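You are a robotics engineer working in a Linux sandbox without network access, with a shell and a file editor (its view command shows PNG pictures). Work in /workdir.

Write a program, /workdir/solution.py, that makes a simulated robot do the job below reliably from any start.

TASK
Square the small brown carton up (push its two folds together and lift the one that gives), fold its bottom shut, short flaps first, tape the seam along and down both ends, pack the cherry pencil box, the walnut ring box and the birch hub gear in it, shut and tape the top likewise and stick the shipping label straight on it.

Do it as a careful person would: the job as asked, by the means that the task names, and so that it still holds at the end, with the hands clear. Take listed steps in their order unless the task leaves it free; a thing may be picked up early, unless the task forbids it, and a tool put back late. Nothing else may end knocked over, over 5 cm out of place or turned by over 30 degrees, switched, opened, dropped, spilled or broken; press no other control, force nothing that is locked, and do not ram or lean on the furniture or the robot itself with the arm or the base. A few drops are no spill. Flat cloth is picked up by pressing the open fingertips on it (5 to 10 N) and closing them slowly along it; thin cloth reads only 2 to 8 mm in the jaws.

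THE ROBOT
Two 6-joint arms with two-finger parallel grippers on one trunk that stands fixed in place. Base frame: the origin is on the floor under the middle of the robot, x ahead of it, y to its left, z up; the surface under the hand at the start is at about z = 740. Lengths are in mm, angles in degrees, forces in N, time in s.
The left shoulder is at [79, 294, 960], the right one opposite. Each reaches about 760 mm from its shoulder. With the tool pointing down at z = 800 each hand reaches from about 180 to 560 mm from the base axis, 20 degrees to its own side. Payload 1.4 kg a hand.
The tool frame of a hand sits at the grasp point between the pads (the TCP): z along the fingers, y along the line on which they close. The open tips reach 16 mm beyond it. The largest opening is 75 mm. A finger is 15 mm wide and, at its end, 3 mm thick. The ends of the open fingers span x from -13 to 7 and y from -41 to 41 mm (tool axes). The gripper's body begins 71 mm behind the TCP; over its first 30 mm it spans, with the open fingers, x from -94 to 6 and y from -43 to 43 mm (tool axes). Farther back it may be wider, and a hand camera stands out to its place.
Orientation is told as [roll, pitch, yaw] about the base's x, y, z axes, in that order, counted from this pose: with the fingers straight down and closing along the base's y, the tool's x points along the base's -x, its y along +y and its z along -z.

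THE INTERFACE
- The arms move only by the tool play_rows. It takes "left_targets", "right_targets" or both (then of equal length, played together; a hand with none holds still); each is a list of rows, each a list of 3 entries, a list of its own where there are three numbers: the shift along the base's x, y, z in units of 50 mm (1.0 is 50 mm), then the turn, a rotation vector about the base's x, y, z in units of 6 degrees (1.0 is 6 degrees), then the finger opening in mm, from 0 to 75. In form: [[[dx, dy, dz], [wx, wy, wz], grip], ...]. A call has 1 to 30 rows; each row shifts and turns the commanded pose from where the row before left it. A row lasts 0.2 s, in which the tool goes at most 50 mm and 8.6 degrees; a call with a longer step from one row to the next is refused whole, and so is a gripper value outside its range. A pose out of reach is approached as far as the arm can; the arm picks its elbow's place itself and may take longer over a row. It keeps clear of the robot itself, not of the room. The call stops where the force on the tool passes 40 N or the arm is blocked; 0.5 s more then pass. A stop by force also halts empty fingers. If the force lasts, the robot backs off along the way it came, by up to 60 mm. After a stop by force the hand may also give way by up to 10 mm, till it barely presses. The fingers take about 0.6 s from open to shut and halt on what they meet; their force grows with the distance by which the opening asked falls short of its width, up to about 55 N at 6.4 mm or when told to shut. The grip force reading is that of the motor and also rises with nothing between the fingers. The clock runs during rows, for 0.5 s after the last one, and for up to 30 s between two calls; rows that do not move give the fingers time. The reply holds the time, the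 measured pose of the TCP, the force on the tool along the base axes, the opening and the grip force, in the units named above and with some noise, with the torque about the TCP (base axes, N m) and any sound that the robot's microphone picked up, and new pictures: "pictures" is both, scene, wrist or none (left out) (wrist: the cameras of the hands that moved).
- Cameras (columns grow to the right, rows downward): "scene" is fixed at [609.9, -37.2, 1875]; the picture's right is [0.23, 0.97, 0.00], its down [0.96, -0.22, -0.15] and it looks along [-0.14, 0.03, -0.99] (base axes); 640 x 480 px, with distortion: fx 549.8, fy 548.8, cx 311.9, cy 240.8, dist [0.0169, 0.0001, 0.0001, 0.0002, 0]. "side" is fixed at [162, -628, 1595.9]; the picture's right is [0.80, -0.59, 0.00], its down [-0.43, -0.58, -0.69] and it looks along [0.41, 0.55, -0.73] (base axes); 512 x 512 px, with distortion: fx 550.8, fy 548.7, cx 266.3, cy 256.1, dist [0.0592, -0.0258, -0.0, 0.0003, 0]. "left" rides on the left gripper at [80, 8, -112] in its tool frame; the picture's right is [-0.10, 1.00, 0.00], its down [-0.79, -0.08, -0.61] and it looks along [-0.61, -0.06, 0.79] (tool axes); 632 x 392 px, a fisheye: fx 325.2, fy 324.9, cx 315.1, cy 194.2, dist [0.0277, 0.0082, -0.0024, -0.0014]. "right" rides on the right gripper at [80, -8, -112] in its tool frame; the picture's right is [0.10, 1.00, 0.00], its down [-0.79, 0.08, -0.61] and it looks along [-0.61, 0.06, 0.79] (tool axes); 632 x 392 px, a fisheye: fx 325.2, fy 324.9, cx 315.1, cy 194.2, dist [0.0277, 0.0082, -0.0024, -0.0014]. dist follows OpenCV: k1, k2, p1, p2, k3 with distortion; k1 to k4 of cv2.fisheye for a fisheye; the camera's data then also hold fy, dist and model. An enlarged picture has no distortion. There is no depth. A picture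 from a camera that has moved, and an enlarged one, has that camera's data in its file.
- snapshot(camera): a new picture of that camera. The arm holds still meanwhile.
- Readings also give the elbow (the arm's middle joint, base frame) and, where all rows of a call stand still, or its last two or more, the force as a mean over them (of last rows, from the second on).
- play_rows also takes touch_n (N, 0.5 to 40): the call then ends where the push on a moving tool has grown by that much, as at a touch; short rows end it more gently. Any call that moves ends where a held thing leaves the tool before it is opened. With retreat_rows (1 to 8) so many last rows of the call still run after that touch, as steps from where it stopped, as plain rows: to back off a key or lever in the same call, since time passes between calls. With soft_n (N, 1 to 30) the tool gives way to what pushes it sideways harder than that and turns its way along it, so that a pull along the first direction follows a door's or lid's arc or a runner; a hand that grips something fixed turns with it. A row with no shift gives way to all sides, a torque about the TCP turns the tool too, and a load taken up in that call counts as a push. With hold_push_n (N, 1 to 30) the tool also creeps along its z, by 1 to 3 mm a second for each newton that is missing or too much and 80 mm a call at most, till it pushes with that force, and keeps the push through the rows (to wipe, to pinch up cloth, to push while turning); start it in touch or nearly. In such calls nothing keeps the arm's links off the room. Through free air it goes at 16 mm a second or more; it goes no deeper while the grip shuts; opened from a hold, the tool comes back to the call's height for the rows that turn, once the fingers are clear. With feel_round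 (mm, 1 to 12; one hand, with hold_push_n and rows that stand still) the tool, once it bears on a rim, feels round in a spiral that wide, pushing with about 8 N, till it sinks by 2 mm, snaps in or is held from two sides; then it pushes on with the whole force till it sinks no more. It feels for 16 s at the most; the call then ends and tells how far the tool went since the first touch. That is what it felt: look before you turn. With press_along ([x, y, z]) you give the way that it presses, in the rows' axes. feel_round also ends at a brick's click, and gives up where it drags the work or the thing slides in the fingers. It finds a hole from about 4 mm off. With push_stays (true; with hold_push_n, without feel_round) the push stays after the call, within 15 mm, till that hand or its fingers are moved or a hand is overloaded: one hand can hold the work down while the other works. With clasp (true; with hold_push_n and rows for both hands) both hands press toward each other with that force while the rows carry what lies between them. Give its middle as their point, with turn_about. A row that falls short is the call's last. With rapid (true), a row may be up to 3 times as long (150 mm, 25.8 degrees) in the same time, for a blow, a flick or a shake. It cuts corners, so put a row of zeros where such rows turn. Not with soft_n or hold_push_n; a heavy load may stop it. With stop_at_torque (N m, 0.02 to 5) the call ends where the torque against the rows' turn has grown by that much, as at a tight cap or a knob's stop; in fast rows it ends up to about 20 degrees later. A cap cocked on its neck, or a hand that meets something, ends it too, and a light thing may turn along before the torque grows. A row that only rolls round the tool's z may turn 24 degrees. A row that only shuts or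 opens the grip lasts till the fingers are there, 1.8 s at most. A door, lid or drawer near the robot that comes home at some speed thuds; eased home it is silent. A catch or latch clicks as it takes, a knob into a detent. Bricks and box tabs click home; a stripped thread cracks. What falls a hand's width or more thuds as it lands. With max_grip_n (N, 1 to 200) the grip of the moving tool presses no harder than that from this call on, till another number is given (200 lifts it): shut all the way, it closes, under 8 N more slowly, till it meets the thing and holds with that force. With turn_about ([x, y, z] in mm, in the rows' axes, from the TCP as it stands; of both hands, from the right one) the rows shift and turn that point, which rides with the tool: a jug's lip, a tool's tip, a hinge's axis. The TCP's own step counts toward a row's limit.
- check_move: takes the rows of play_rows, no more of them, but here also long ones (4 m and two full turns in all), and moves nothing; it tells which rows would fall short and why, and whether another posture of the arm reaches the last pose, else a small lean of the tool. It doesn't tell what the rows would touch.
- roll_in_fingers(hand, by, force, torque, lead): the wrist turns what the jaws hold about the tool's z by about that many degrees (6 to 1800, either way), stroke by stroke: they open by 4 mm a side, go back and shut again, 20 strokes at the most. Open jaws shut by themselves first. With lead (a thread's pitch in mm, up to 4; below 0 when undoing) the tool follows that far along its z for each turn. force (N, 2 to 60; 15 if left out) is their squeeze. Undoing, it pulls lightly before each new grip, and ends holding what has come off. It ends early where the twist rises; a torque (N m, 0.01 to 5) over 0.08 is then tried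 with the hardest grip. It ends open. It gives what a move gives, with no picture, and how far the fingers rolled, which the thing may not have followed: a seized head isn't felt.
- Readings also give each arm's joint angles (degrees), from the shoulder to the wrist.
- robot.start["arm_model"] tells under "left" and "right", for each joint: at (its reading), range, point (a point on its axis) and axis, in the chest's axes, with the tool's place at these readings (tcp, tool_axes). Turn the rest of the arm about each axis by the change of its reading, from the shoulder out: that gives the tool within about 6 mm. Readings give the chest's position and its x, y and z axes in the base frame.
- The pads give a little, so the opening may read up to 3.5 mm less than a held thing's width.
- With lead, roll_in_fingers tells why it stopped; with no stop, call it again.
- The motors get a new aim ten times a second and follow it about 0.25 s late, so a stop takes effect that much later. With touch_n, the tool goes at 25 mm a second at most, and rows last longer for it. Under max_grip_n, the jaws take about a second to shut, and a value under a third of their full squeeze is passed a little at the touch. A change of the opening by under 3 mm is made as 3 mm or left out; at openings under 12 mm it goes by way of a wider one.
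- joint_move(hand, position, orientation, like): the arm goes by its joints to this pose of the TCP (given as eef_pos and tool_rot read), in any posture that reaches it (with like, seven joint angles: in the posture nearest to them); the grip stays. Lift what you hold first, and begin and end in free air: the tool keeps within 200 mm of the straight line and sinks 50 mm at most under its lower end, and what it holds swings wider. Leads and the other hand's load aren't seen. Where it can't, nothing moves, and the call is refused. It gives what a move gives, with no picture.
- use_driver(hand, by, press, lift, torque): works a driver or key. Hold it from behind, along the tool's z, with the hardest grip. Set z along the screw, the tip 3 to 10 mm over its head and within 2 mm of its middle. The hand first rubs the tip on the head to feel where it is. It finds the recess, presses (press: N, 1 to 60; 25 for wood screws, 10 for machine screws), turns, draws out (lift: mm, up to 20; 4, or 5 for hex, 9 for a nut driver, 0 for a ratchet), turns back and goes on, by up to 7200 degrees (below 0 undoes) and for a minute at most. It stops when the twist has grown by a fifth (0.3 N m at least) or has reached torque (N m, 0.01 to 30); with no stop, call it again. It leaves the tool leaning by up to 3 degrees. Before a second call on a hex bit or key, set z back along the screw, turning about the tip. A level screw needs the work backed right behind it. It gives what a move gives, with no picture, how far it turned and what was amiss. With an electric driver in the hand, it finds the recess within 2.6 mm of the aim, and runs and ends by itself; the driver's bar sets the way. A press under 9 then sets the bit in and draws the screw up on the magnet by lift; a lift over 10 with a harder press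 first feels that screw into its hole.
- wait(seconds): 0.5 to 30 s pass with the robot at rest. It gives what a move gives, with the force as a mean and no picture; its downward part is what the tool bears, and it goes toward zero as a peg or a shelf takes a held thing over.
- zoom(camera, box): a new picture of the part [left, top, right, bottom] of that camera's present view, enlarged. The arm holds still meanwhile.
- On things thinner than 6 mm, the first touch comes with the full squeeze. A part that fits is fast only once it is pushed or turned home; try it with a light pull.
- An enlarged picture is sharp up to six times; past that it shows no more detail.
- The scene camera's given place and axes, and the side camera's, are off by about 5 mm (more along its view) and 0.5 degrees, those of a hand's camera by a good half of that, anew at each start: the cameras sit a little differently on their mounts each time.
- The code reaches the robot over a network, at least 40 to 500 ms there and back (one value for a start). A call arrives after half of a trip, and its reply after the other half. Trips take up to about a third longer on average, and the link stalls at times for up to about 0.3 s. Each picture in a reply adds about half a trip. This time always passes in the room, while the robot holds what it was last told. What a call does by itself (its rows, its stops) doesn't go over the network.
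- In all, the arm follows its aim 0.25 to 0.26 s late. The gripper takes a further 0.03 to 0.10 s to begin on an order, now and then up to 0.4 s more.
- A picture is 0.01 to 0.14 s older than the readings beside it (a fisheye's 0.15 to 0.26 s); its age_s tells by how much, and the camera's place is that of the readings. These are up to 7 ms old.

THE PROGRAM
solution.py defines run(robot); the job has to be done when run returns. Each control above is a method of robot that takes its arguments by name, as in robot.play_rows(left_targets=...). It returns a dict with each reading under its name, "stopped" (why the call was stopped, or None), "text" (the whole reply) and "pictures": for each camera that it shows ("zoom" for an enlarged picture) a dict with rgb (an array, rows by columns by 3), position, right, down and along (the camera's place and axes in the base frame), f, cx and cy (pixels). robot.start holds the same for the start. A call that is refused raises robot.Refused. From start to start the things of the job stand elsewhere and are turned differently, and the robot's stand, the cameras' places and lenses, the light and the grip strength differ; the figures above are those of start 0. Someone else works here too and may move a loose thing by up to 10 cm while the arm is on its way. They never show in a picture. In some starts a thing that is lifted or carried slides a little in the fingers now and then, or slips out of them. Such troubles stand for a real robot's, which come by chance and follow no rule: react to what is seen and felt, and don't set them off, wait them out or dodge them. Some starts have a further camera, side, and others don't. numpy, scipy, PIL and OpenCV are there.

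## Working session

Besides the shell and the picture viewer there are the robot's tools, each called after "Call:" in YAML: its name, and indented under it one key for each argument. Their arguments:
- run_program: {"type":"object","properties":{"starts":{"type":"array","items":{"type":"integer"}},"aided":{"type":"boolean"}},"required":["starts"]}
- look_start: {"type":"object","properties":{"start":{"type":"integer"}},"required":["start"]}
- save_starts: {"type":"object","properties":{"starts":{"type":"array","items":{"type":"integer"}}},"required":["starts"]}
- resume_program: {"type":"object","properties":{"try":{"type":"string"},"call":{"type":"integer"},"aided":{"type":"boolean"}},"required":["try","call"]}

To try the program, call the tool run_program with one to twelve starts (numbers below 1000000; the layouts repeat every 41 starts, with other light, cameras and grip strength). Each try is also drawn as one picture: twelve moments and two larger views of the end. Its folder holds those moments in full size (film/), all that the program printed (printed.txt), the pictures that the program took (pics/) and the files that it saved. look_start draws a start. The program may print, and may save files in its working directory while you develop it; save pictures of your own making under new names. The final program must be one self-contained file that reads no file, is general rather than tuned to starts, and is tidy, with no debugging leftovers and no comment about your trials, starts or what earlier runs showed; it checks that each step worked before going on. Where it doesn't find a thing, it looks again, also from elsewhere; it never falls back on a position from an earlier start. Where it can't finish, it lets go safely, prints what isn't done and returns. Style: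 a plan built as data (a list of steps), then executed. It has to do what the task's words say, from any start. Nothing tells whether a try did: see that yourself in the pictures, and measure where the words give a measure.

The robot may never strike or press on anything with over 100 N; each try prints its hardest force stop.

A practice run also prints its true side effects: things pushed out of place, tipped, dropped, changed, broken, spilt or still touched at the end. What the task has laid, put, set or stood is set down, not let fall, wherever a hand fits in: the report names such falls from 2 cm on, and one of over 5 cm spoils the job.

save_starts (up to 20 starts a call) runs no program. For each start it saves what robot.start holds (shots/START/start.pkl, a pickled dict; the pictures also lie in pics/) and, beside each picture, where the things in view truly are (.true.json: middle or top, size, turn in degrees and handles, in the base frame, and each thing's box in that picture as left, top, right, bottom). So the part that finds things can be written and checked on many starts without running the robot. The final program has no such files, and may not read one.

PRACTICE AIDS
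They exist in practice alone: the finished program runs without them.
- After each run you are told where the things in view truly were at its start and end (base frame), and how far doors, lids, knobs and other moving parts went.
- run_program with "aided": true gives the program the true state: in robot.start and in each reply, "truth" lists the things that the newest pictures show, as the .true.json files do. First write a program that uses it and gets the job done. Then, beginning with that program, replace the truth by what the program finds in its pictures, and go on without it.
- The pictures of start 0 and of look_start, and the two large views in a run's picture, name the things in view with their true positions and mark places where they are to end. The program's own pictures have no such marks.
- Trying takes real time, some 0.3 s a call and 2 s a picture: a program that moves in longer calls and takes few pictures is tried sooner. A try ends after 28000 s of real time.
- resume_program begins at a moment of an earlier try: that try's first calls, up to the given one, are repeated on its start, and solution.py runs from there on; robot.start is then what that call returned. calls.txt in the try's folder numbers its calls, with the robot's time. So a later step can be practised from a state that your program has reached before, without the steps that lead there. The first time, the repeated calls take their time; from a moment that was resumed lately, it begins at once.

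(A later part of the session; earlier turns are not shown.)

```bash
cd /workdir && wc -l src/*.py dev/harness.py dev/e.py && cat dev/harness.py && cat dev/e.py && cat dev/x.sh
```

```text
   178 src/a_geom.py
    50 src/a_solid.py
   263 src/b_rig.py
   335 src/c_view.py
    62 src/d_box.py
    55 src/d_things.py
   227 src/e_job.py
    81 src/e_survey.py
   151 src/f_form.py
   155 src/g_flaps.py
   116 src/h_tape.py
    41 src/i_turn.py
    95 src/j_pack.py
   104 src/k_label.py
   103 src/m_plan.py
   128 dev/harness.py
     2 dev/e.py
  2146 total
# ---- dev harness
import pickle, json, traceback, sys
np.set_printoptions(precision=1, suppress=True, linewidth=220, formatter={"float_kind": lambda v: f"{v:.1f}".replace(".0", "")})
_log = open('log.txt', 'a') if __name__ == '<run_path>' else None
_print = print
def print(*a): _print(*a, file=_log, flush=True)
def dproject(c, P):
    d = P - c['position']; return np.stack([c['cx'] + c['f'] * (d @ c['right']) / (d @ c['along']), c['cy'] + c['f'] * (d @ c['down']) / (d @ c['along'])], -1)
THINGS = {t.name: t for t in (*ITEMS, LABEL, GUN)}
def _enc(o):
    if isinstance(o, Thing): return '@' + o.name
    if type(o).__module__ in ('<run_path>', '__main__', __name__) and hasattr(o, '__dict__') and not callable(o): return ('__obj__', type(o).__name__, _enc(o.__dict__))
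    if isinstance(o, dict): return {_enc(k): _enc(v) for k, v in o.items()}
    if isinstance(o, list): return [_enc(v) for v in o]
    return o
def _dec(o):
    if isinstance(o, str) and o[:1] == '@': return THINGS[o[1:]]
    if isinstance(o, tuple) and len(o) == 3 and isinstance(o[0], str) and o[0] == '__obj__':
        x = object.__new__(globals()[o[1]]); x.__dict__.update(_dec(o[2])); return x
    if isinstance(o, dict): return {_dec(k): _dec(v) for k, v in o.items()}
    if isinstance(o, list): return [_dec(v) for v in o]
    return o
def load_states(run):
    import os
    if os.path.exists(f'/workdir/runs/{run}/states.pkl'): return pickle.load(open(f'/workdir/runs/{run}/states.pkl', 'rb'))
    st = {}
    with open(f'/workdir/runs/{run}/states.log', 'rb') as f:
        while f.peek(1): st.update(pickle.load(f))
    return st
class DevRig(Rig):
    def __init__(s, robot, resume=None):
        if resume: robot.start['pictures'] = load_states(resume[0]).get(-2) or pickle.load(open(f'/workdir/shots/{resume[0].split("start")[1]}/start.pkl', 'rb'))['pictures']
        Rig.__init__(s, robot); s.n = 0; s.mem = {}; s.states = {}; s.written = set()
        if resume:
            st = load_states(resume[0]); s.states = {k: v for k, v in st.items() if k <= resume[1]}
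            d = _dec(pickle.loads(st[resume[1]])); s.arms, s.mem, s.n = d['arms'], d['mem'], resume[1]; s.left, s.right = s.arms[LEFT], s.arms[RIGHT]; s.dcams = st[-1]; s.eyes.scene_error, s.eyes.doubt = d['eyes']; [a.__dict__.setdefault('trim', np.zeros(6)) for a in s.arms.values()]
        else: s.states[-2] = {'scene': robot.start['pictures']['scene']}; s.dcams = s.states[-1] = {k: {**robot.start['pictures'][k], 'rgb': robot.start['pictures'][k]['rgb'].shape} for k in ('scene', 'side') if k in robot.start['pictures']}
    def keep(s):
        if hasattr(s, 'job'): s.mem['job'] = {k: v for k, v in s.job.__dict__.items() if k not in ('rig', 'eyes', 'arms', 'move', 'left', 'right')}
        s.states[s.n] = pickle.dumps(_enc(dict(arms=s.arms, mem=s.mem, eyes=(s.eyes.scene_error, s.eyes.doubt))))
        with open('states.log', 'ab') as f: pickle.dump({k: v for k, v in s.states.items() if k == s.n or k not in s.written}, f); s.written = set(s.states)
    def call(s, control, **a):
        r = Rig.call(s, control, **a); s.n += 1
        if control == 'play_rows':
            x = [l for l in r['text'].splitlines() if not l.startswith(('clock', 'left_', 'right_', 'chest')) and 'joints allow' not in l and 'stops so far' not in l and 'picture' not in l]
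            if x or r['stopped']: print(f'   [{s.n}] >>', str(x)[:170])
        s.keep(); return r
    def show(s, tag='', hands=HANDS):
        if not getattr(s, 'verbose', False): return
        t = f"[{s.n}] {tag} t={s.reply.get('clock')}"
        for h in hands:
            a = s.arms[h]; t += f"\n    {h[0]} p={a.now.p} e={a.now.p-a.goal.p} er={turn_of(a.now.R@a.goal.R.T)} F={a.force} w={a.width} q={np.round(a.q).astype(int)}"
        print(t); s.keep()
    def dsave(s, name, p):
        cv2.imwrite(f'v{s.n:03d}_{name}.png', p['rgb'][:, :, ::-1])
        pickle.dump(dict(cam={k: v for k, v in p.items() if k != 'rgb'}, truth=s.reply.get('truth'), arms=_enc(s.arms)), open(f'v{s.n:03d}_{name}.pkl', 'wb'))
    def dlook(s, cam, P, size, name):
        if cam in HANDS: s.dsave(name, s.call('snapshot', camera=cam)['pictures'][cam]); return
        if cam not in s.dcams: cam = 'scene'
        c = s.dcams[cam]; u = dproject(c, np.asarray(P, float)); h, w = c['rgb'][:2]
        k = size / 2 * c['f'] / norm(P - np.array(c['position'])); kx = k * w / h
        s.dsave(name, s.call('zoom', camera=cam, box=[int(b) for b in (max(0, u[0] - kx), max(0, u[1] - k), min(w, u[0] + kx), min(h, u[1] + k))])['pictures']['zoom'])
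    def oracle(s, **paths):
        import re
        rows = {}
        for h, path in paths.items():
            a = copy.copy(s.arms[h]); last = a.sent; rows[h + '_targets'] = []
            for at in path:
                p, R = a.command(At(grip=0, push=STILL).after(a.goal).after(a.goal) if at is None else at.after(a.goal)); rows[h + '_targets'].append([((p - last[0]) / 50).tolist(), (turn_of(R @ last[1].T) / 6).tolist(), float(a.grip)]); last = p, R
        if 'DRY' in globals(): return ''
        t = s.robot.check_move(**rows)['text']; m = re.findall(r'(\w)\w+ hand would fall short: row (\d+).*?: (.*?); short by ([\d.]+)', t)
        return ' '.join(f'{h}{k}{"A" if "other arm" in w else "B" if "body" in w else "J"}' for h, k, w, d in m) or ('ok' if 'every row' in t else t[:60])
    def truth(s):
        t = s.reply.get('truth') or []
        if isinstance(t, dict): t = t['things']
        return {x['name'].replace('small brown carton ', ''): x for x in t}
    def carton(s):
        T = s.truth(); o = ''
        if 'small brown carton' in T:
            x = T['small brown carton']; o += f"C {x['centre']} yaw {x['yaw']} tilt {x['tilt']} "
        o += ' '.join(f"{''.join(w[0] for w in k.split())}={x['now']:.0f}" for k, x in sorted(T.items(), key=lambda kv: kv[0].split()[1:]+kv[0].split()[:1]) if 'now' in x)
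        print('   ', o)
    def seen(s):
        if 'DRY' in globals(): return
        s.call('snapshot', camera='scene'); s.carton()
    def sketch(s, views, blocks, name, others=()):
        for k, v in enumerate(views):
            v = s.eyes.updated(v); im = np.ascontiguousarray(v.rgb[:, :, ::-1].astype(np.uint8))
            for p in outline(v, blocks)[2]: cv2.circle(im, tuple(int(round(c * 8)) for c in p), 9, (0, 255, 0), -1, cv2.LINE_AA, 3)
            cv2.imwrite(f'v{s.n:03d}_{name}{k}.png', im)
class DevJob(Job):
    def __init__(s, robot, resume=None):
        rig = DevRig(robot, resume); Job.__init__(s, rig); s.sk = True
        s.__dict__.update(rig.mem.get('job', {})); rig.job = s
    def fit_box(s, views, **spread):
        if 'DRY' in globals(): return True
        pickle.dump(_enc(dict(views=[dict(v.__dict__, rgb=v.rgb.astype(np.uint8), images={}) for v in views], box=s.box, spread=spread, arms=s.arms, eyes=(s.eyes.scene_error, s.eyes.doubt), truth=s.rig.truth())), open(f'f{s.rig.n:03d}.pkl', 'wb'))
        b0 = s.box; e0 = {h: a.now.p for h, a in s.arms.items()}; ok = Job.fit_box(s, views, **spread); z, cov, cnt = s.eyes.last
        T = s.rig.truth(); x = T.get('small brown carton'); t = ''
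        if x:
            f = s.box.crease(NEAR)[0] - 50.5 * s.box.up
            if s.box.stance == UPRIGHT: f = s.box.crease(FAR)[0] - 50.5 * Z
            t = f"err {f - x['centre']} {wrap(s.box.yaw - x['yaw'], 180):.1f}"
        print(f"[{s.rig.n}] fit {ok} {s.box.numbers} d={(s.box.numbers - b0.numbers)[:4]} cnt={cnt.tolist()} |s|={norm(z[len(spread) + 3:]):.1f} {t} tips", *[s.arms[h].now.p - e0[h] for h in HANDS]); s.rig.carton()
        if s.sk: s.rig.sketch(views, s.box.plates(), 'fit')
        s.rig.keep(); return ok
    def where(job, n): job.rig.rest(); box=job.box; A=np.c_[box.u,box.w,Z]; print(f'[{job.rig.n}]',n,(job.right.now.p-box.at())@A,'er',turn_of(job.right.now.R@job.right.goal.R.T)@A,'F',job.right.force@A); job.rig.keep()
    def see(job, n, al=90, up=-10): job.where(n); job.rig.dlook('side', job.box.at(al,0,up), 260, n)
    def fit_thing(s, views, thing):
        if 'DRY' in globals(): return True
        pickle.dump(_enc(dict(views=[dict(v.__dict__, rgb=v.rgb.astype(np.uint8), images={}) for v in views], place=s.places[thing], thing=thing.name, arms=s.arms, eyes=(s.eyes.scene_error, s.eyes.doubt), truth=s.rig.truth())), open(f't{s.rig.n:03d}.pkl', 'wb'))
        p0 = s.places[thing]; ok = Job.fit_thing(s, views, thing); z, cov, cnt = s.eyes.last; p = s.places[thing]
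        t = [f"true {x['centre']} {x['yaw']}" for k, x in s.rig.truth().items() if thing.name in k and 'feeder' not in k]
        print(f"[{s.rig.n}] {thing.name} {ok} {p} d={p - p0} cnt={cnt.tolist()} |s|={norm(z[3:]):.1f}", *t)
        if s.sk: s.rig.sketch(views, thing.model(p), 'fit')
        s.rig.keep(); return ok
if 'DRY' in globals(): Eyes.look = lambda s, *a, **k: None; Rig.rest = lambda s: None
def run(robot):
    try: exp(robot)
    except Exception: print(traceback.format_exc()[-1200:])
def drive(robot, resume=None, first=None, last=None, verbose=True):
    j = DevJob(robot, resume); j.rig.verbose = verbose; j.sk = False
    if first is None: first = getattr(j, 'step', 0)
    for k, step in list(enumerate(PLAN))[first:last]:
        j.step = k; j.rig.keep(); print(f'== [{j.rig.n}] {k} {step.text} t={j.rig.reply.get("clock")}')
        if not carry_out(j, step): print('== GAVE UP'); break
    else: j.step = k + 1; j.rig.keep(); print(f'== [{j.rig.n}] END t={j.rig.reply.get("clock")}')
    return j
def exp(robot):
    drive(robot)
#!/bin/bash
cd /workdir; cat src/[a-z]_*.py dev/harness.py dev/e.py > solution.py; python3 -m py_compile solution.py
```

```bash
cd /workdir && cat src/a_geom.py src/a_solid.py
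```

```text
import copy
import itertools
import time

import cv2
import numpy as np
from scipy import linalg, ndimage, optimize
from scipy.spatial.transform import Rotation

# ----------------------------------------------------------------------------- geometry

HANDS = LEFT, RIGHT = 'left', 'right'
SIDE = {LEFT: 1, RIGHT: -1}
OTHER = {LEFT: RIGHT, RIGHT: LEFT}
X, Y, Z = np.eye(3)
DOWN = np.diag([-1.0, 1.0, -1.0])
LEVEL, STILL = X + Y, np.zeros(3)
TABLE = 740.0


def vec(*x):
    return np.array(x, float)


def sin(a):
    return np.sin(np.radians(a))


def cos(a):
    return np.cos(np.radians(a))


def tan(a):
    return np.tan(np.radians(a))


def atan2(y, x):
    return np.degrees(np.arctan2(y, x))


def wrap(a, period=360):
    return (a + period / 2) % period - period / 2


def norm(v):
    return np.linalg.norm(v, axis=-1)


def unit(v):
    return np.asarray(v, float) / norm(v)[..., None]


def turn(v):
    """Rotation matrix of a rotation vector in degrees."""
    return Rotation.from_rotvec(v, degrees=True).as_matrix()


def turn_of(R):
    return Rotation.from_matrix(R).as_rotvec(degrees=True)


def heading(yaw):
    return np.stack([cos(yaw), sin(yaw), 0 * sin(yaw)], -1)


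def yaw_of(v):
    return atan2(v[1], v[0])


def aim(z, x):
    """Tool axes with the fingers along z and the camera toward x."""
    z = unit(z)
    x = unit(x - z * (x * z).sum(-1, keepdims=True))
    return np.stack([x, np.cross(z, x), z], -1)


def tool(yaw, lean=0, roll=0):
    """Fingers down, leant toward the heading yaw, then rolled about themselves."""
    return turn(yaw * Z) @ turn(-lean * Y) @ DOWN @ turn(roll * Z)


# ----------------------------------------------------------------------------- the arms

TIP = vec(-3, 0, 16)
UPPER, FORE, FORE_BEND, WRIST, HAND, OFFSET = 264.0, 252.24, 13.76, 74.0, 166.3, 44.0
LIMITS = np.array([[-148, 173], [-88, 118], [20, 175], [-88, 88], [2, 178], [-118, 118]])


def inverse(hand, p, R):
    """Joint angles for TCP poses (any leading shape); the elbow reads straight where out of reach."""
    s = SIDE[hand]
    x, z = R[..., 0], R[..., 2]
    w = p - HAND * z - OFFSET * x - vec(60, 300 * s, 960)
    az = atan2(w[..., 1], w[..., 0])
    pitch = atan2(-z[..., 2], z[..., 0] * cos(az) + z[..., 1] * sin(az))
    out = np.hypot(w[..., 0], w[..., 1]) - 20 - WRIST * cos(pitch)
    up = w[..., 2] + WRIST * sin(pitch)
    c = (out ** 2 + up ** 2 - UPPER ** 2 - FORE ** 2) / (2 * UPPER * FORE)
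    bend = np.degrees(np.arccos(np.clip(c, -1, 1)))
    q2 = atan2(out, up) - atan2(FORE * sin(bend), UPPER + FORE * cos(bend))
    q3 = bend + FORE_BEND - 50 * np.maximum(c - 1, 0)
    q5 = 90 + s * np.degrees(np.arcsin(np.clip(z[..., 1] * cos(az) - z[..., 0] * sin(az), -1, 1)))
    n = np.stack([sin(pitch) * cos(az), sin(pitch) * sin(az), cos(pitch)], -1)
    q6 = -s * atan2((x * np.cross(n, z)).sum(-1), -(x * n).sum(-1))
    return np.stack([-s * az, q2, q3, wrap(pitch - q2 - q3 + 90), q5, q6], -1)


def forward(hand, q):
    """TCP, tool axes, and a point on each joint's axis with that axis."""
    s = SIDE[hand]
    q = np.asarray(q, float)[..., None]
    q1, q2, q3, q4, q5, q6 = (q[..., k, :] for k in range(6))
    out = cos(q1) * X - s * sin(q1) * Y
    side = np.cross(Z, out)
    pitch = q2 + q3 + q4 - 90
    link, n = cos(pitch) * out - sin(pitch) * Z, sin(pitch) * out + cos(pitch) * Z
    base = vec(60, 300 * s, 960) + 0 * out
    shoulder = base + 20 * out
    elbow = shoulder + UPPER * (sin(q2) * out + cos(q2) * Z)
    wrist = elbow + FORE * (sin(q2 + q3 - FORE_BEND) * out + cos(q2 + q3 - FORE_BEND) * Z)
    centre = wrist + WRIST * link
    z = sin(q5) * link - s * cos(q5) * side
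    x = -cos(q6) * n - s * sin(q6) * np.cross(n, z)
    return (centre + HAND * z + OFFSET * x, np.stack([x, np.cross(z, x), z], -1),
            np.stack([base, shoulder, elbow, wrist, centre, centre], -2),
            np.stack([-s * Z + 0 * out, side, side, side, s * n, -s * z], -2))


def leeway(q):
    """Degrees left to the nearest joint limit."""
    return np.minimum(q - LIMITS[:, 0], LIMITS[:, 1] - q).min(-1)


def hand_balls(hand, opening):
    """Balls (x, y, z, radius) in tool axes that cover the gripper and its camera."""
    finger = [(-3, 2, 10, 6), (-8, 4, -8, 11), (-12, 7, -32, 17), (-38, 7, -45, 14),
              (-12, 9, -58, 18), (-44, 9, -60, 16), (-74, 9, -62, 13)]
    balls = [(x, s * (y + opening / 2), z, r) for x, y, z, r in finger for s in (-1, 1)]
    balls += [(x, y, -86, 17) for x in (-79, -44, -9) for y in (-28, 0, 28)]
    balls += [(-44, 0, -118, 31), (-44, 0, -145, 33), (-44, 0, -170, 42)]
    balls += [(x, 8 * SIDE[hand], -120, r) for x, r in ((10, 8), (35, 8), (58, 8), (86, 19))]
    return np.array(balls, float)


def placed(balls, p, R):
    centres = p[..., None, :] + balls[:, :3] @ np.swapaxes(R, -1, -2)
    return np.concatenate([centres, np.broadcast_to(balls[:, 3:], centres.shape[:-1] + (1,))], -1)


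def arm_balls(hand, q, opening=0):
    """Balls in the base frame that cover the hand, the wrist, the forearm and the upper arm."""
    p, R, P, axes = forward(hand, q)
    links = [(P[..., 4, :] + 68 * SIDE[hand] * axes[..., 4, :], 42), (P[..., 3, :], 48), ((P[..., 3, :] + P[..., 4, :]) / 2, 48)]
    links += [(P[..., 2, :] * (1 - t) + P[..., 3, :] * t, 34) for t in (0, .25, .5, .75)]
    links += [(P[..., 2, :] * (1 - t) + P[..., 1, :] * t, 36) for t in (.2, .4)]
    links = np.stack([np.concatenate([c, np.full(c.shape[:-1] + (1,), r)], -1) for c, r in links], -2)
    return np.concatenate([placed(hand_balls(hand, opening), p, R), links], -2)


def gap_to_box(balls, low, high, origin=np.zeros(3), axes=np.eye(3)):
    p = (balls[..., :3] - origin) @ axes
    d = np.maximum(np.asarray(low) - p, p - np.asarray(high))
    return (norm(np.maximum(d, 0)) + np.minimum(d.max(-1), 0) - balls[..., 3]).min(-1)


def gap_between(a, b):
    d = norm(a[..., :, None, :3] - b[..., None, :, :3]) - a[..., :, None, 3] - b[..., None, :, 3]
    return d.min((-1, -2))


def gap_to_trunk(balls):
    gap = PLATFORM.gap(balls)
    for x, y, r in ((-45, 0, 30), (60, 300, 60), (60, -300, 60)):
        top = np.inf if y == 0 else 965
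        d = np.hypot(np.hypot(balls[..., 0] - x, balls[..., 1] - y), np.maximum(balls[..., 2] - top, 0))
        gap = np.minimum(gap, (d - r - balls[..., 3]).min(-1))
    return gap



class Block:
    """A cuboid: its middle, its size and its axes."""

    def __init__(self, c, size, axes=np.eye(3)):
        self.c, self.half, self.axes = np.asarray(c, float), np.asarray(size, float) / 2, axes

    def points(self, local):
        """Base-frame points from coordinates that run from -1 to 1."""
        return self.c + (local * self.half) @ self.axes.T

    def corners(self):
        return self.points(np.array(list(itertools.product((-1, 1), repeat=3))))

    def gap(self, balls):
        return gap_to_box(balls, -self.half, self.half, self.c, self.axes)

    def depth(self, eye, rays):
        """How far along each ray the block begins; infinite where the ray misses it."""
        with np.errstate(divide='ignore', invalid='ignore'):
            ends = (np.array([-self.half, self.half])[:, None] - (eye - self.c) @ self.axes) / (rays @ self.axes)
        near, far = ends.min(0).max(-1), ends.max(0).min(-1)
        return np.where((near < far) & (far > 0), near, np.inf)


def lying(x, y, yaw, size, foot=TABLE):
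    return Block((x, y, foot + size[2] / 2), size, turn(yaw * Z))


def drum(c, radius, height, axes=np.eye(3), n=6):
    """An upright cylinder, as blocks that cross at its axis."""
    size = 2 * radius * vec(cos(90 / n), sin(90 / n), 0) * 1.02 + height * Z
    return [Block(c, size, axes @ turn(180 * k / n * Z)) for k in range(n)]


def set_down(blocks, x, y, yaw):
    """Blocks that are given in a thing's own axes, for that thing lying on the table."""
    axes = turn(yaw * Z)
    return [Block(vec(x, y, TABLE) + axes @ b.c, 2 * b.half, axes @ b.axes) for b in blocks]


def grid(reach, step):
    """Shifts over the table."""
    line = np.arange(-(reach // step), reach // step + 1) * step
    return np.array([(x, y, 0) for x in line for y in line], float)


PLATFORM, HEAD = Block((41.5, 0, 820), (243, 880, 60)), Block((-25, 0, 1530), (90, 190, 60))
```

```bash
cd /workdir && cat src/b_rig.py
```

```text
# ----------------------------------------------------------------------------- motion

STICTION = vec(0.33, 0.4, 0.15, 1.05, 1.0, 0.78)    # degrees by which an unloaded joint trails its command
DRAG = vec(0.1, 0.13, 0.18, 0.35, 0.2, 0.2)         # and so many more for each N m on it
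SAG = vec(0, 0, -0.27, 0, 0, 0)
STIFFNESS = vec(80, 80, 80, 10, 10, 10)             # N m per radian
FLEX = vec(0.1, 0.03, 0.06, 0.35, 0.2, 0.2)         # degrees per N m that the motors do not read
RATES = vec(1.6, 1.3, 1.0, 0.9, 0.9, 0.6)           # how much of the tool's speed each joint takes up


class Fault(Exception):
    """A step did not work out."""


class At:
    """A waypoint: the arm's working point at p, tool axes R, the opening, and the force and moment to exert."""

    def __init__(self, p=None, R=None, grip=None, push=None, twist=(0, 0, 0)):
        self.p, self.R, self.grip = p, R, grip
        self.push = push if push is None or len(push) == 6 else np.r_[push, twist]

    def after(self, last):
        return At(*(old if new is None else new for new, old in
                    zip((self.p, self.R, self.grip, self.push), (last.p, last.R, last.grip, last.push))))

    def toward(self, end, t):
        return At(self.p + t * (end.p - self.p), turn(t * turn_of(end.R @ self.R.T)) @ self.R,
                  end.grip, self.push + t * (end.push - self.push))


class Arm:
    """One arm: what it reads, where it truly is, and the command that gets its soft joints to a waypoint.

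    Its error holds joint offsets, passing joint offsets, a shift of its foot, a shift of its hand
    and a turn of its camera; the pictures tell what they are."""

    DOUBT = np.r_[0.6, 0.7, 0.7, 2.8, 1.8, 1.8, [0.12] * 3, [0.25] * 3, [3] * 6, [0.25] * 3]

    def __init__(self, name, reply):
        self.name, self.point, self.load, self.cargo = name, TIP, None, None
        self.error = np.zeros(21)
        self.read(reply)
        self.grip = min(75.0, self.width)
        self.resync()

    def doubt(self):
        """The error's covariance before any picture: joint offsets hardly show at a hand that points down."""
        tcp, _, origins, axes = forward(self.name, inverse(self.name, vec(400, 280 * SIDE[self.name], 800), DOWN))
        root = np.diag(self.DOUBT)
        root[12:15, :6] = -0.85 * np.radians(np.cross(axes, tcp - origins)).T * self.DOUBT[:6]
        return root @ root.T

    def read(self, reply):
        R = Rotation.from_euler('xyz', reply[self.name + '_tool_rot'], degrees=True).as_matrix() @ DOWN
        self.reading = np.array(reply[self.name + '_eef_pos'], float), R
        self.width = reply[self.name + '_width']
        self.force = np.array(reply[self.name + '_contact_force'], float)

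    def resync(self):
        self.sent, self.lag, self.trim = self.reading, np.zeros(6), np.zeros(6)
        self.give = FLEX * self.torques(inverse(self.name, *self.reading), np.zeros(6))[0]
        self.q, self.push = self.angles(), np.zeros(6)

    def angles(self, error=None):
        error = self.error if error is None else error
        return inverse(self.name, *self.reading) + error[:6] + error[6:12] + self.give

    def pose(self, q=None, error=None):
        """The true TCP and tool axes, as the arm stands or at other joint angles."""
        error = self.error if error is None else error
        tcp, R = forward(self.name, self.angles(error) if q is None else q)[:2]
        return tcp + error[12:15] + R @ error[15:18], R

    def at(self, q, push=(0, 0, 0)):
        tcp, R = self.pose(q)
        return At(tcp + R @ self.point, R, self.grip, push)

    @property
    def now(self):
        return self.at(self.angles(), self.push)

    @property
    def goal(self):
        return self.at(self.q, self.push)

    def joints(self, at):
        return inverse(self.name, at.p - at.R @ (self.point + self.error[15:18]) - self.error[12:15], at.R)

    def leeway(self, at):
        return leeway(self.joints(at) - self.error[:6])

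    def balls(self):
        balls = arm_balls(self.name, self.q, self.grip)
        return balls if self.cargo is None else np.vstack([balls, placed(self.cargo, *self.pose(self.q))])

    def torques(self, q, push):
        """What the arm's own weight puts on each joint, and what each exerts for the load and the push."""
        tcp, R, origins, axes = forward(self.name, q)

        def moment(force, p):
            return np.cross(axes, p - origins) @ force / 1000

        own = moment(-8 * Z, tcp + R @ vec(-35, 0, -105))
        own += sum(moment(-weight * Z, origins[k]) * (np.arange(6) < k) for k, weight in ((2, 12), (3, 7), (4, 4)))
        exerted = moment(push[:3], tcp + R @ self.point) + axes @ push[3:]
        if self.load:
            exerted += moment(self.load[0] * Z, tcp + R @ self.load[1])
        return own, exerted

    def command(self, at):
        """The pose to command so that the arm arrives at this waypoint and exerts its push."""
        q = self.joints(at)
        own, exerted = self.torques(q, at.push)
        friction = STICTION + DRAG * np.abs(own - exerted)
        self.lag, self.give = np.clip(self.lag + 8 * (q - self.q), -friction, friction), FLEX * (own - exerted)
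        self.q, self.grip, self.push = q, at.grip, at.push
        q = q - self.error[:6] - self.error[6:12] - self.give + self.lag + self.trim + SAG + np.degrees(exerted / STIFFNESS)
        return forward(self.name, np.clip(q, LIMITS[:, 0], LIMITS[:, 1]))[:2]

    def believe(self, error):
        self.q = self.q + (error - self.error)[:12].reshape(2, 6).sum(0)
        self.error = error


class Rig:
    """Both arms and the cameras."""

    def __init__(self, robot):
        self.robot, self.reply, self.rested = robot, robot.start, True
        self.arms = {hand: Arm(hand, robot.start) for hand in HANDS}
        self.left, self.right = self.arms[LEFT], self.arms[RIGHT]

    def call(self, control, **arguments):
        try:
            self.reply = getattr(self.robot, control)(**arguments)
        except self.robot.Refused as refusal:
            raise Fault(f'{control} was refused: {refusal}')
        for arm in self.arms.values():
            if arm.name + '_eef_pos' in self.reply:
                arm.read(self.reply)
        return self.reply

    def rest(self):
        """Lets the arms creep to a stop."""
        if not self.rested:
            self.call('wait', seconds=0.7)
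        self.rested = True

    def move(self, speed=30, spin=6, rows=1, pictures='none', **arguments):
        """Straight moves through waypoints, given by hand name; two hands keep step leg by leg."""
        legs = {hand: arguments.pop(hand) for hand in HANDS if hand in arguments}
        legs = {hand: leg if isinstance(leg, list) else [leg] for hand, leg in legs.items()}
        last = {hand: self.arms[hand].goal for hand in legs}
        paths = {hand: [] for hand in legs}
        for k in range(max(map(len, legs.values()))):
            ends = {hand: (leg[k] if k < len(leg) else At()).after(last[hand]) for hand, leg in legs.items()}
            n = int(np.ceil(max(max(rows, norm(ends[hand].p - last[hand].p) / speed,
                                    norm(turn_of(ends[hand].R @ last[hand].R.T)) / spin) for hand in legs)))
            for hand in legs:
                paths[hand] += [last[hand].toward(ends[hand], (i + 1) / n) for i in range(n)]
            last = ends
        return self.play(paths, pictures, **arguments)

    def play(self, paths, pictures='none', **arguments):
        """Plays one waypoint a row. A stop by force is a fault unless a touch was asked for."""
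        for hand, path in paths.items():
            if min(map(self.arms[hand].leeway, path)) < -3:
                raise Fault(f'the {hand} arm cannot reach there')
        targets = {hand: [] for hand in paths}
        for hand in paths:
            self.arms[hand].q = self.arms[hand].angles()
        for points in zip(*paths.values()):
            steps = {}
            for hand, at in zip(paths, points):
                arm = self.arms[hand]
                (p0, R0), arm.sent = arm.sent, arm.command(at)
                steps[hand] = arm.sent[0] - p0, turn_of(arm.sent[1] @ R0.T)
            n = int(max(max(norm(shift) / 49, norm(w) / 8.5) for shift, w in steps.values())) + 1
            for hand, (shift, w) in steps.items():
                targets[hand] += [[(shift / 50 / n).tolist(), (w / 6 / n).tolist(), float(self.arms[hand].grip)]] * n
        count, self.rested = len(next(iter(targets.values()))), False
        for k in range(0, count, 30):
            reply = self.call('play_rows', pictures=pictures if k + 30 >= count else 'none', **arguments,
                              **{hand + '_targets': rows[k:k + 30] for hand, rows in targets.items()})
            if reply['stopped'] or 'out of reach' in reply['text']:
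                for hand in paths:
                    self.arms[hand].resync()
                if 'touch_n' not in arguments:
                    raise Fault(f"the move was cut short: {reply['stopped'] or 'out of reach'}")
                break
        return reply

    def settle(self, *hands, within=2.0):
        """Works off what friction and sag have left of the last move, for hands that touch nothing."""
        for _ in range(3):
            self.rest()
            off = [self.arms[hand] for hand in hands if norm(self.arms[hand].now.p - self.arms[hand].goal.p) > within]
            for arm in off:
                short = arm.q - arm.angles()
                arm.trim = np.clip(arm.trim + np.where(short * arm.lag > 0, short, 0), -5, 5)
            if off:
                self.move(**{arm.name: At() for arm in off})

    def glide(self, spin=8, **corners):
        """Moves by the joints, through the given joint angles."""
        paths = {}
        for hand, (qs, grip) in corners.items():
            arm = self.arms[hand]
            paths[hand] = [At(grip=grip).after(arm.at(q)) for q in joint_path([arm.q, *qs], spin)]
        n = max(map(len, paths.values()))
        return self.play({hand: path + path[-1:] * (n - len(path)) for hand, path in paths.items()})

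    def gap(self, hand, q, opening, blocks):
        """How far the arm, and what it carries, is from everything else at these joint angles."""
        arm = self.arms[hand]
        balls = arm_balls(hand, q, opening)
        if arm.cargo is not None:
            balls = np.concatenate([balls, placed(arm.cargo, *forward(hand, q)[:2])], -2)
        joints = forward(hand, q)[2]
        ahead = ((joints[..., 4, :] - joints[..., 0, :]) * unit(joints[..., 1, :] - joints[..., 0, :])).sum(-1)
        gaps = [(balls[..., 2] - balls[..., 3]).min(-1) - TABLE, gap_to_trunk(balls), ahead - 60,
                gap_between(balls, self.arms[OTHER[hand]].balls())] + [block.gap(balls) for block in blocks]
        return np.min(gaps, 0)

    def route(self, hand, end, opening, blocks, margin=30):
        """Joint angles to pass through, so as to reach the end with room to spare."""
        start = self.arms[hand].q
        ends = self.gap(hand, np.array([start, end]), opening, blocks)
        random = np.random.default_rng(0)
        routes = [[start, end]]
        for wide in np.linspace(0.15, 1, 400):
            hub = (start + end) / 2 + wide * (random.normal(size=6) * (25, 20, 25, 30, 25, 30) + (-10, -25, -20, 15, 0, 0))
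            a, b = random.uniform(0.4, 1, 2)
            vias = [q + t * (hub - (start + end) / 2) + t * random.uniform() * ((start + end) / 2 - q)
                    for q, t in ((start, a), (end, b))]
            routes.append([start, *np.clip(vias, LIMITS[:, 0] + 8, LIMITS[:, 1] - 8), end])
        best, spare = None, -np.inf
        for route in sorted(routes, key=lambda r: np.abs(np.diff(r, axis=0) * RATES).max(1).sum()):
            q = joint_path(route, 5)
            need = np.minimum(margin, np.minimum(ends[0] + 0.5 * np.abs((q - start) * RATES).max(1),
                                                 ends[1] + 0.5 * np.abs((q - end) * RATES).max(1)) - 3)
            left = (self.gap(hand, q, opening, blocks) - need).min()
            if left > spare:
                best, spare = route[1:], left
            if left >= 0:
                break
        if spare < -margin / 2:
            raise Fault(f'the {hand} arm finds no free way')
        return best

    def travel(self, hand, to, blocks=(), spin=8):
        """Through free air to a waypoint, or to joint angles."""
        arm = self.arms[hand]
        end, grip = (arm.joints(to), arm.grip if to.grip is None else to.grip) if isinstance(to, At) else (to, arm.grip)
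        self.eyes.forget(hand)
        arm.trim = np.zeros(6)
        return self.glide(spin, **{hand: (self.route(hand, end, max(grip, arm.grip), blocks), grip)})


def joint_path(corners, step):
    return np.vstack([np.linspace(a, b, int(np.abs((b - a) * RATES).max() / step) + 2)[1:]
                      for a, b in zip(corners, corners[1:])])
```

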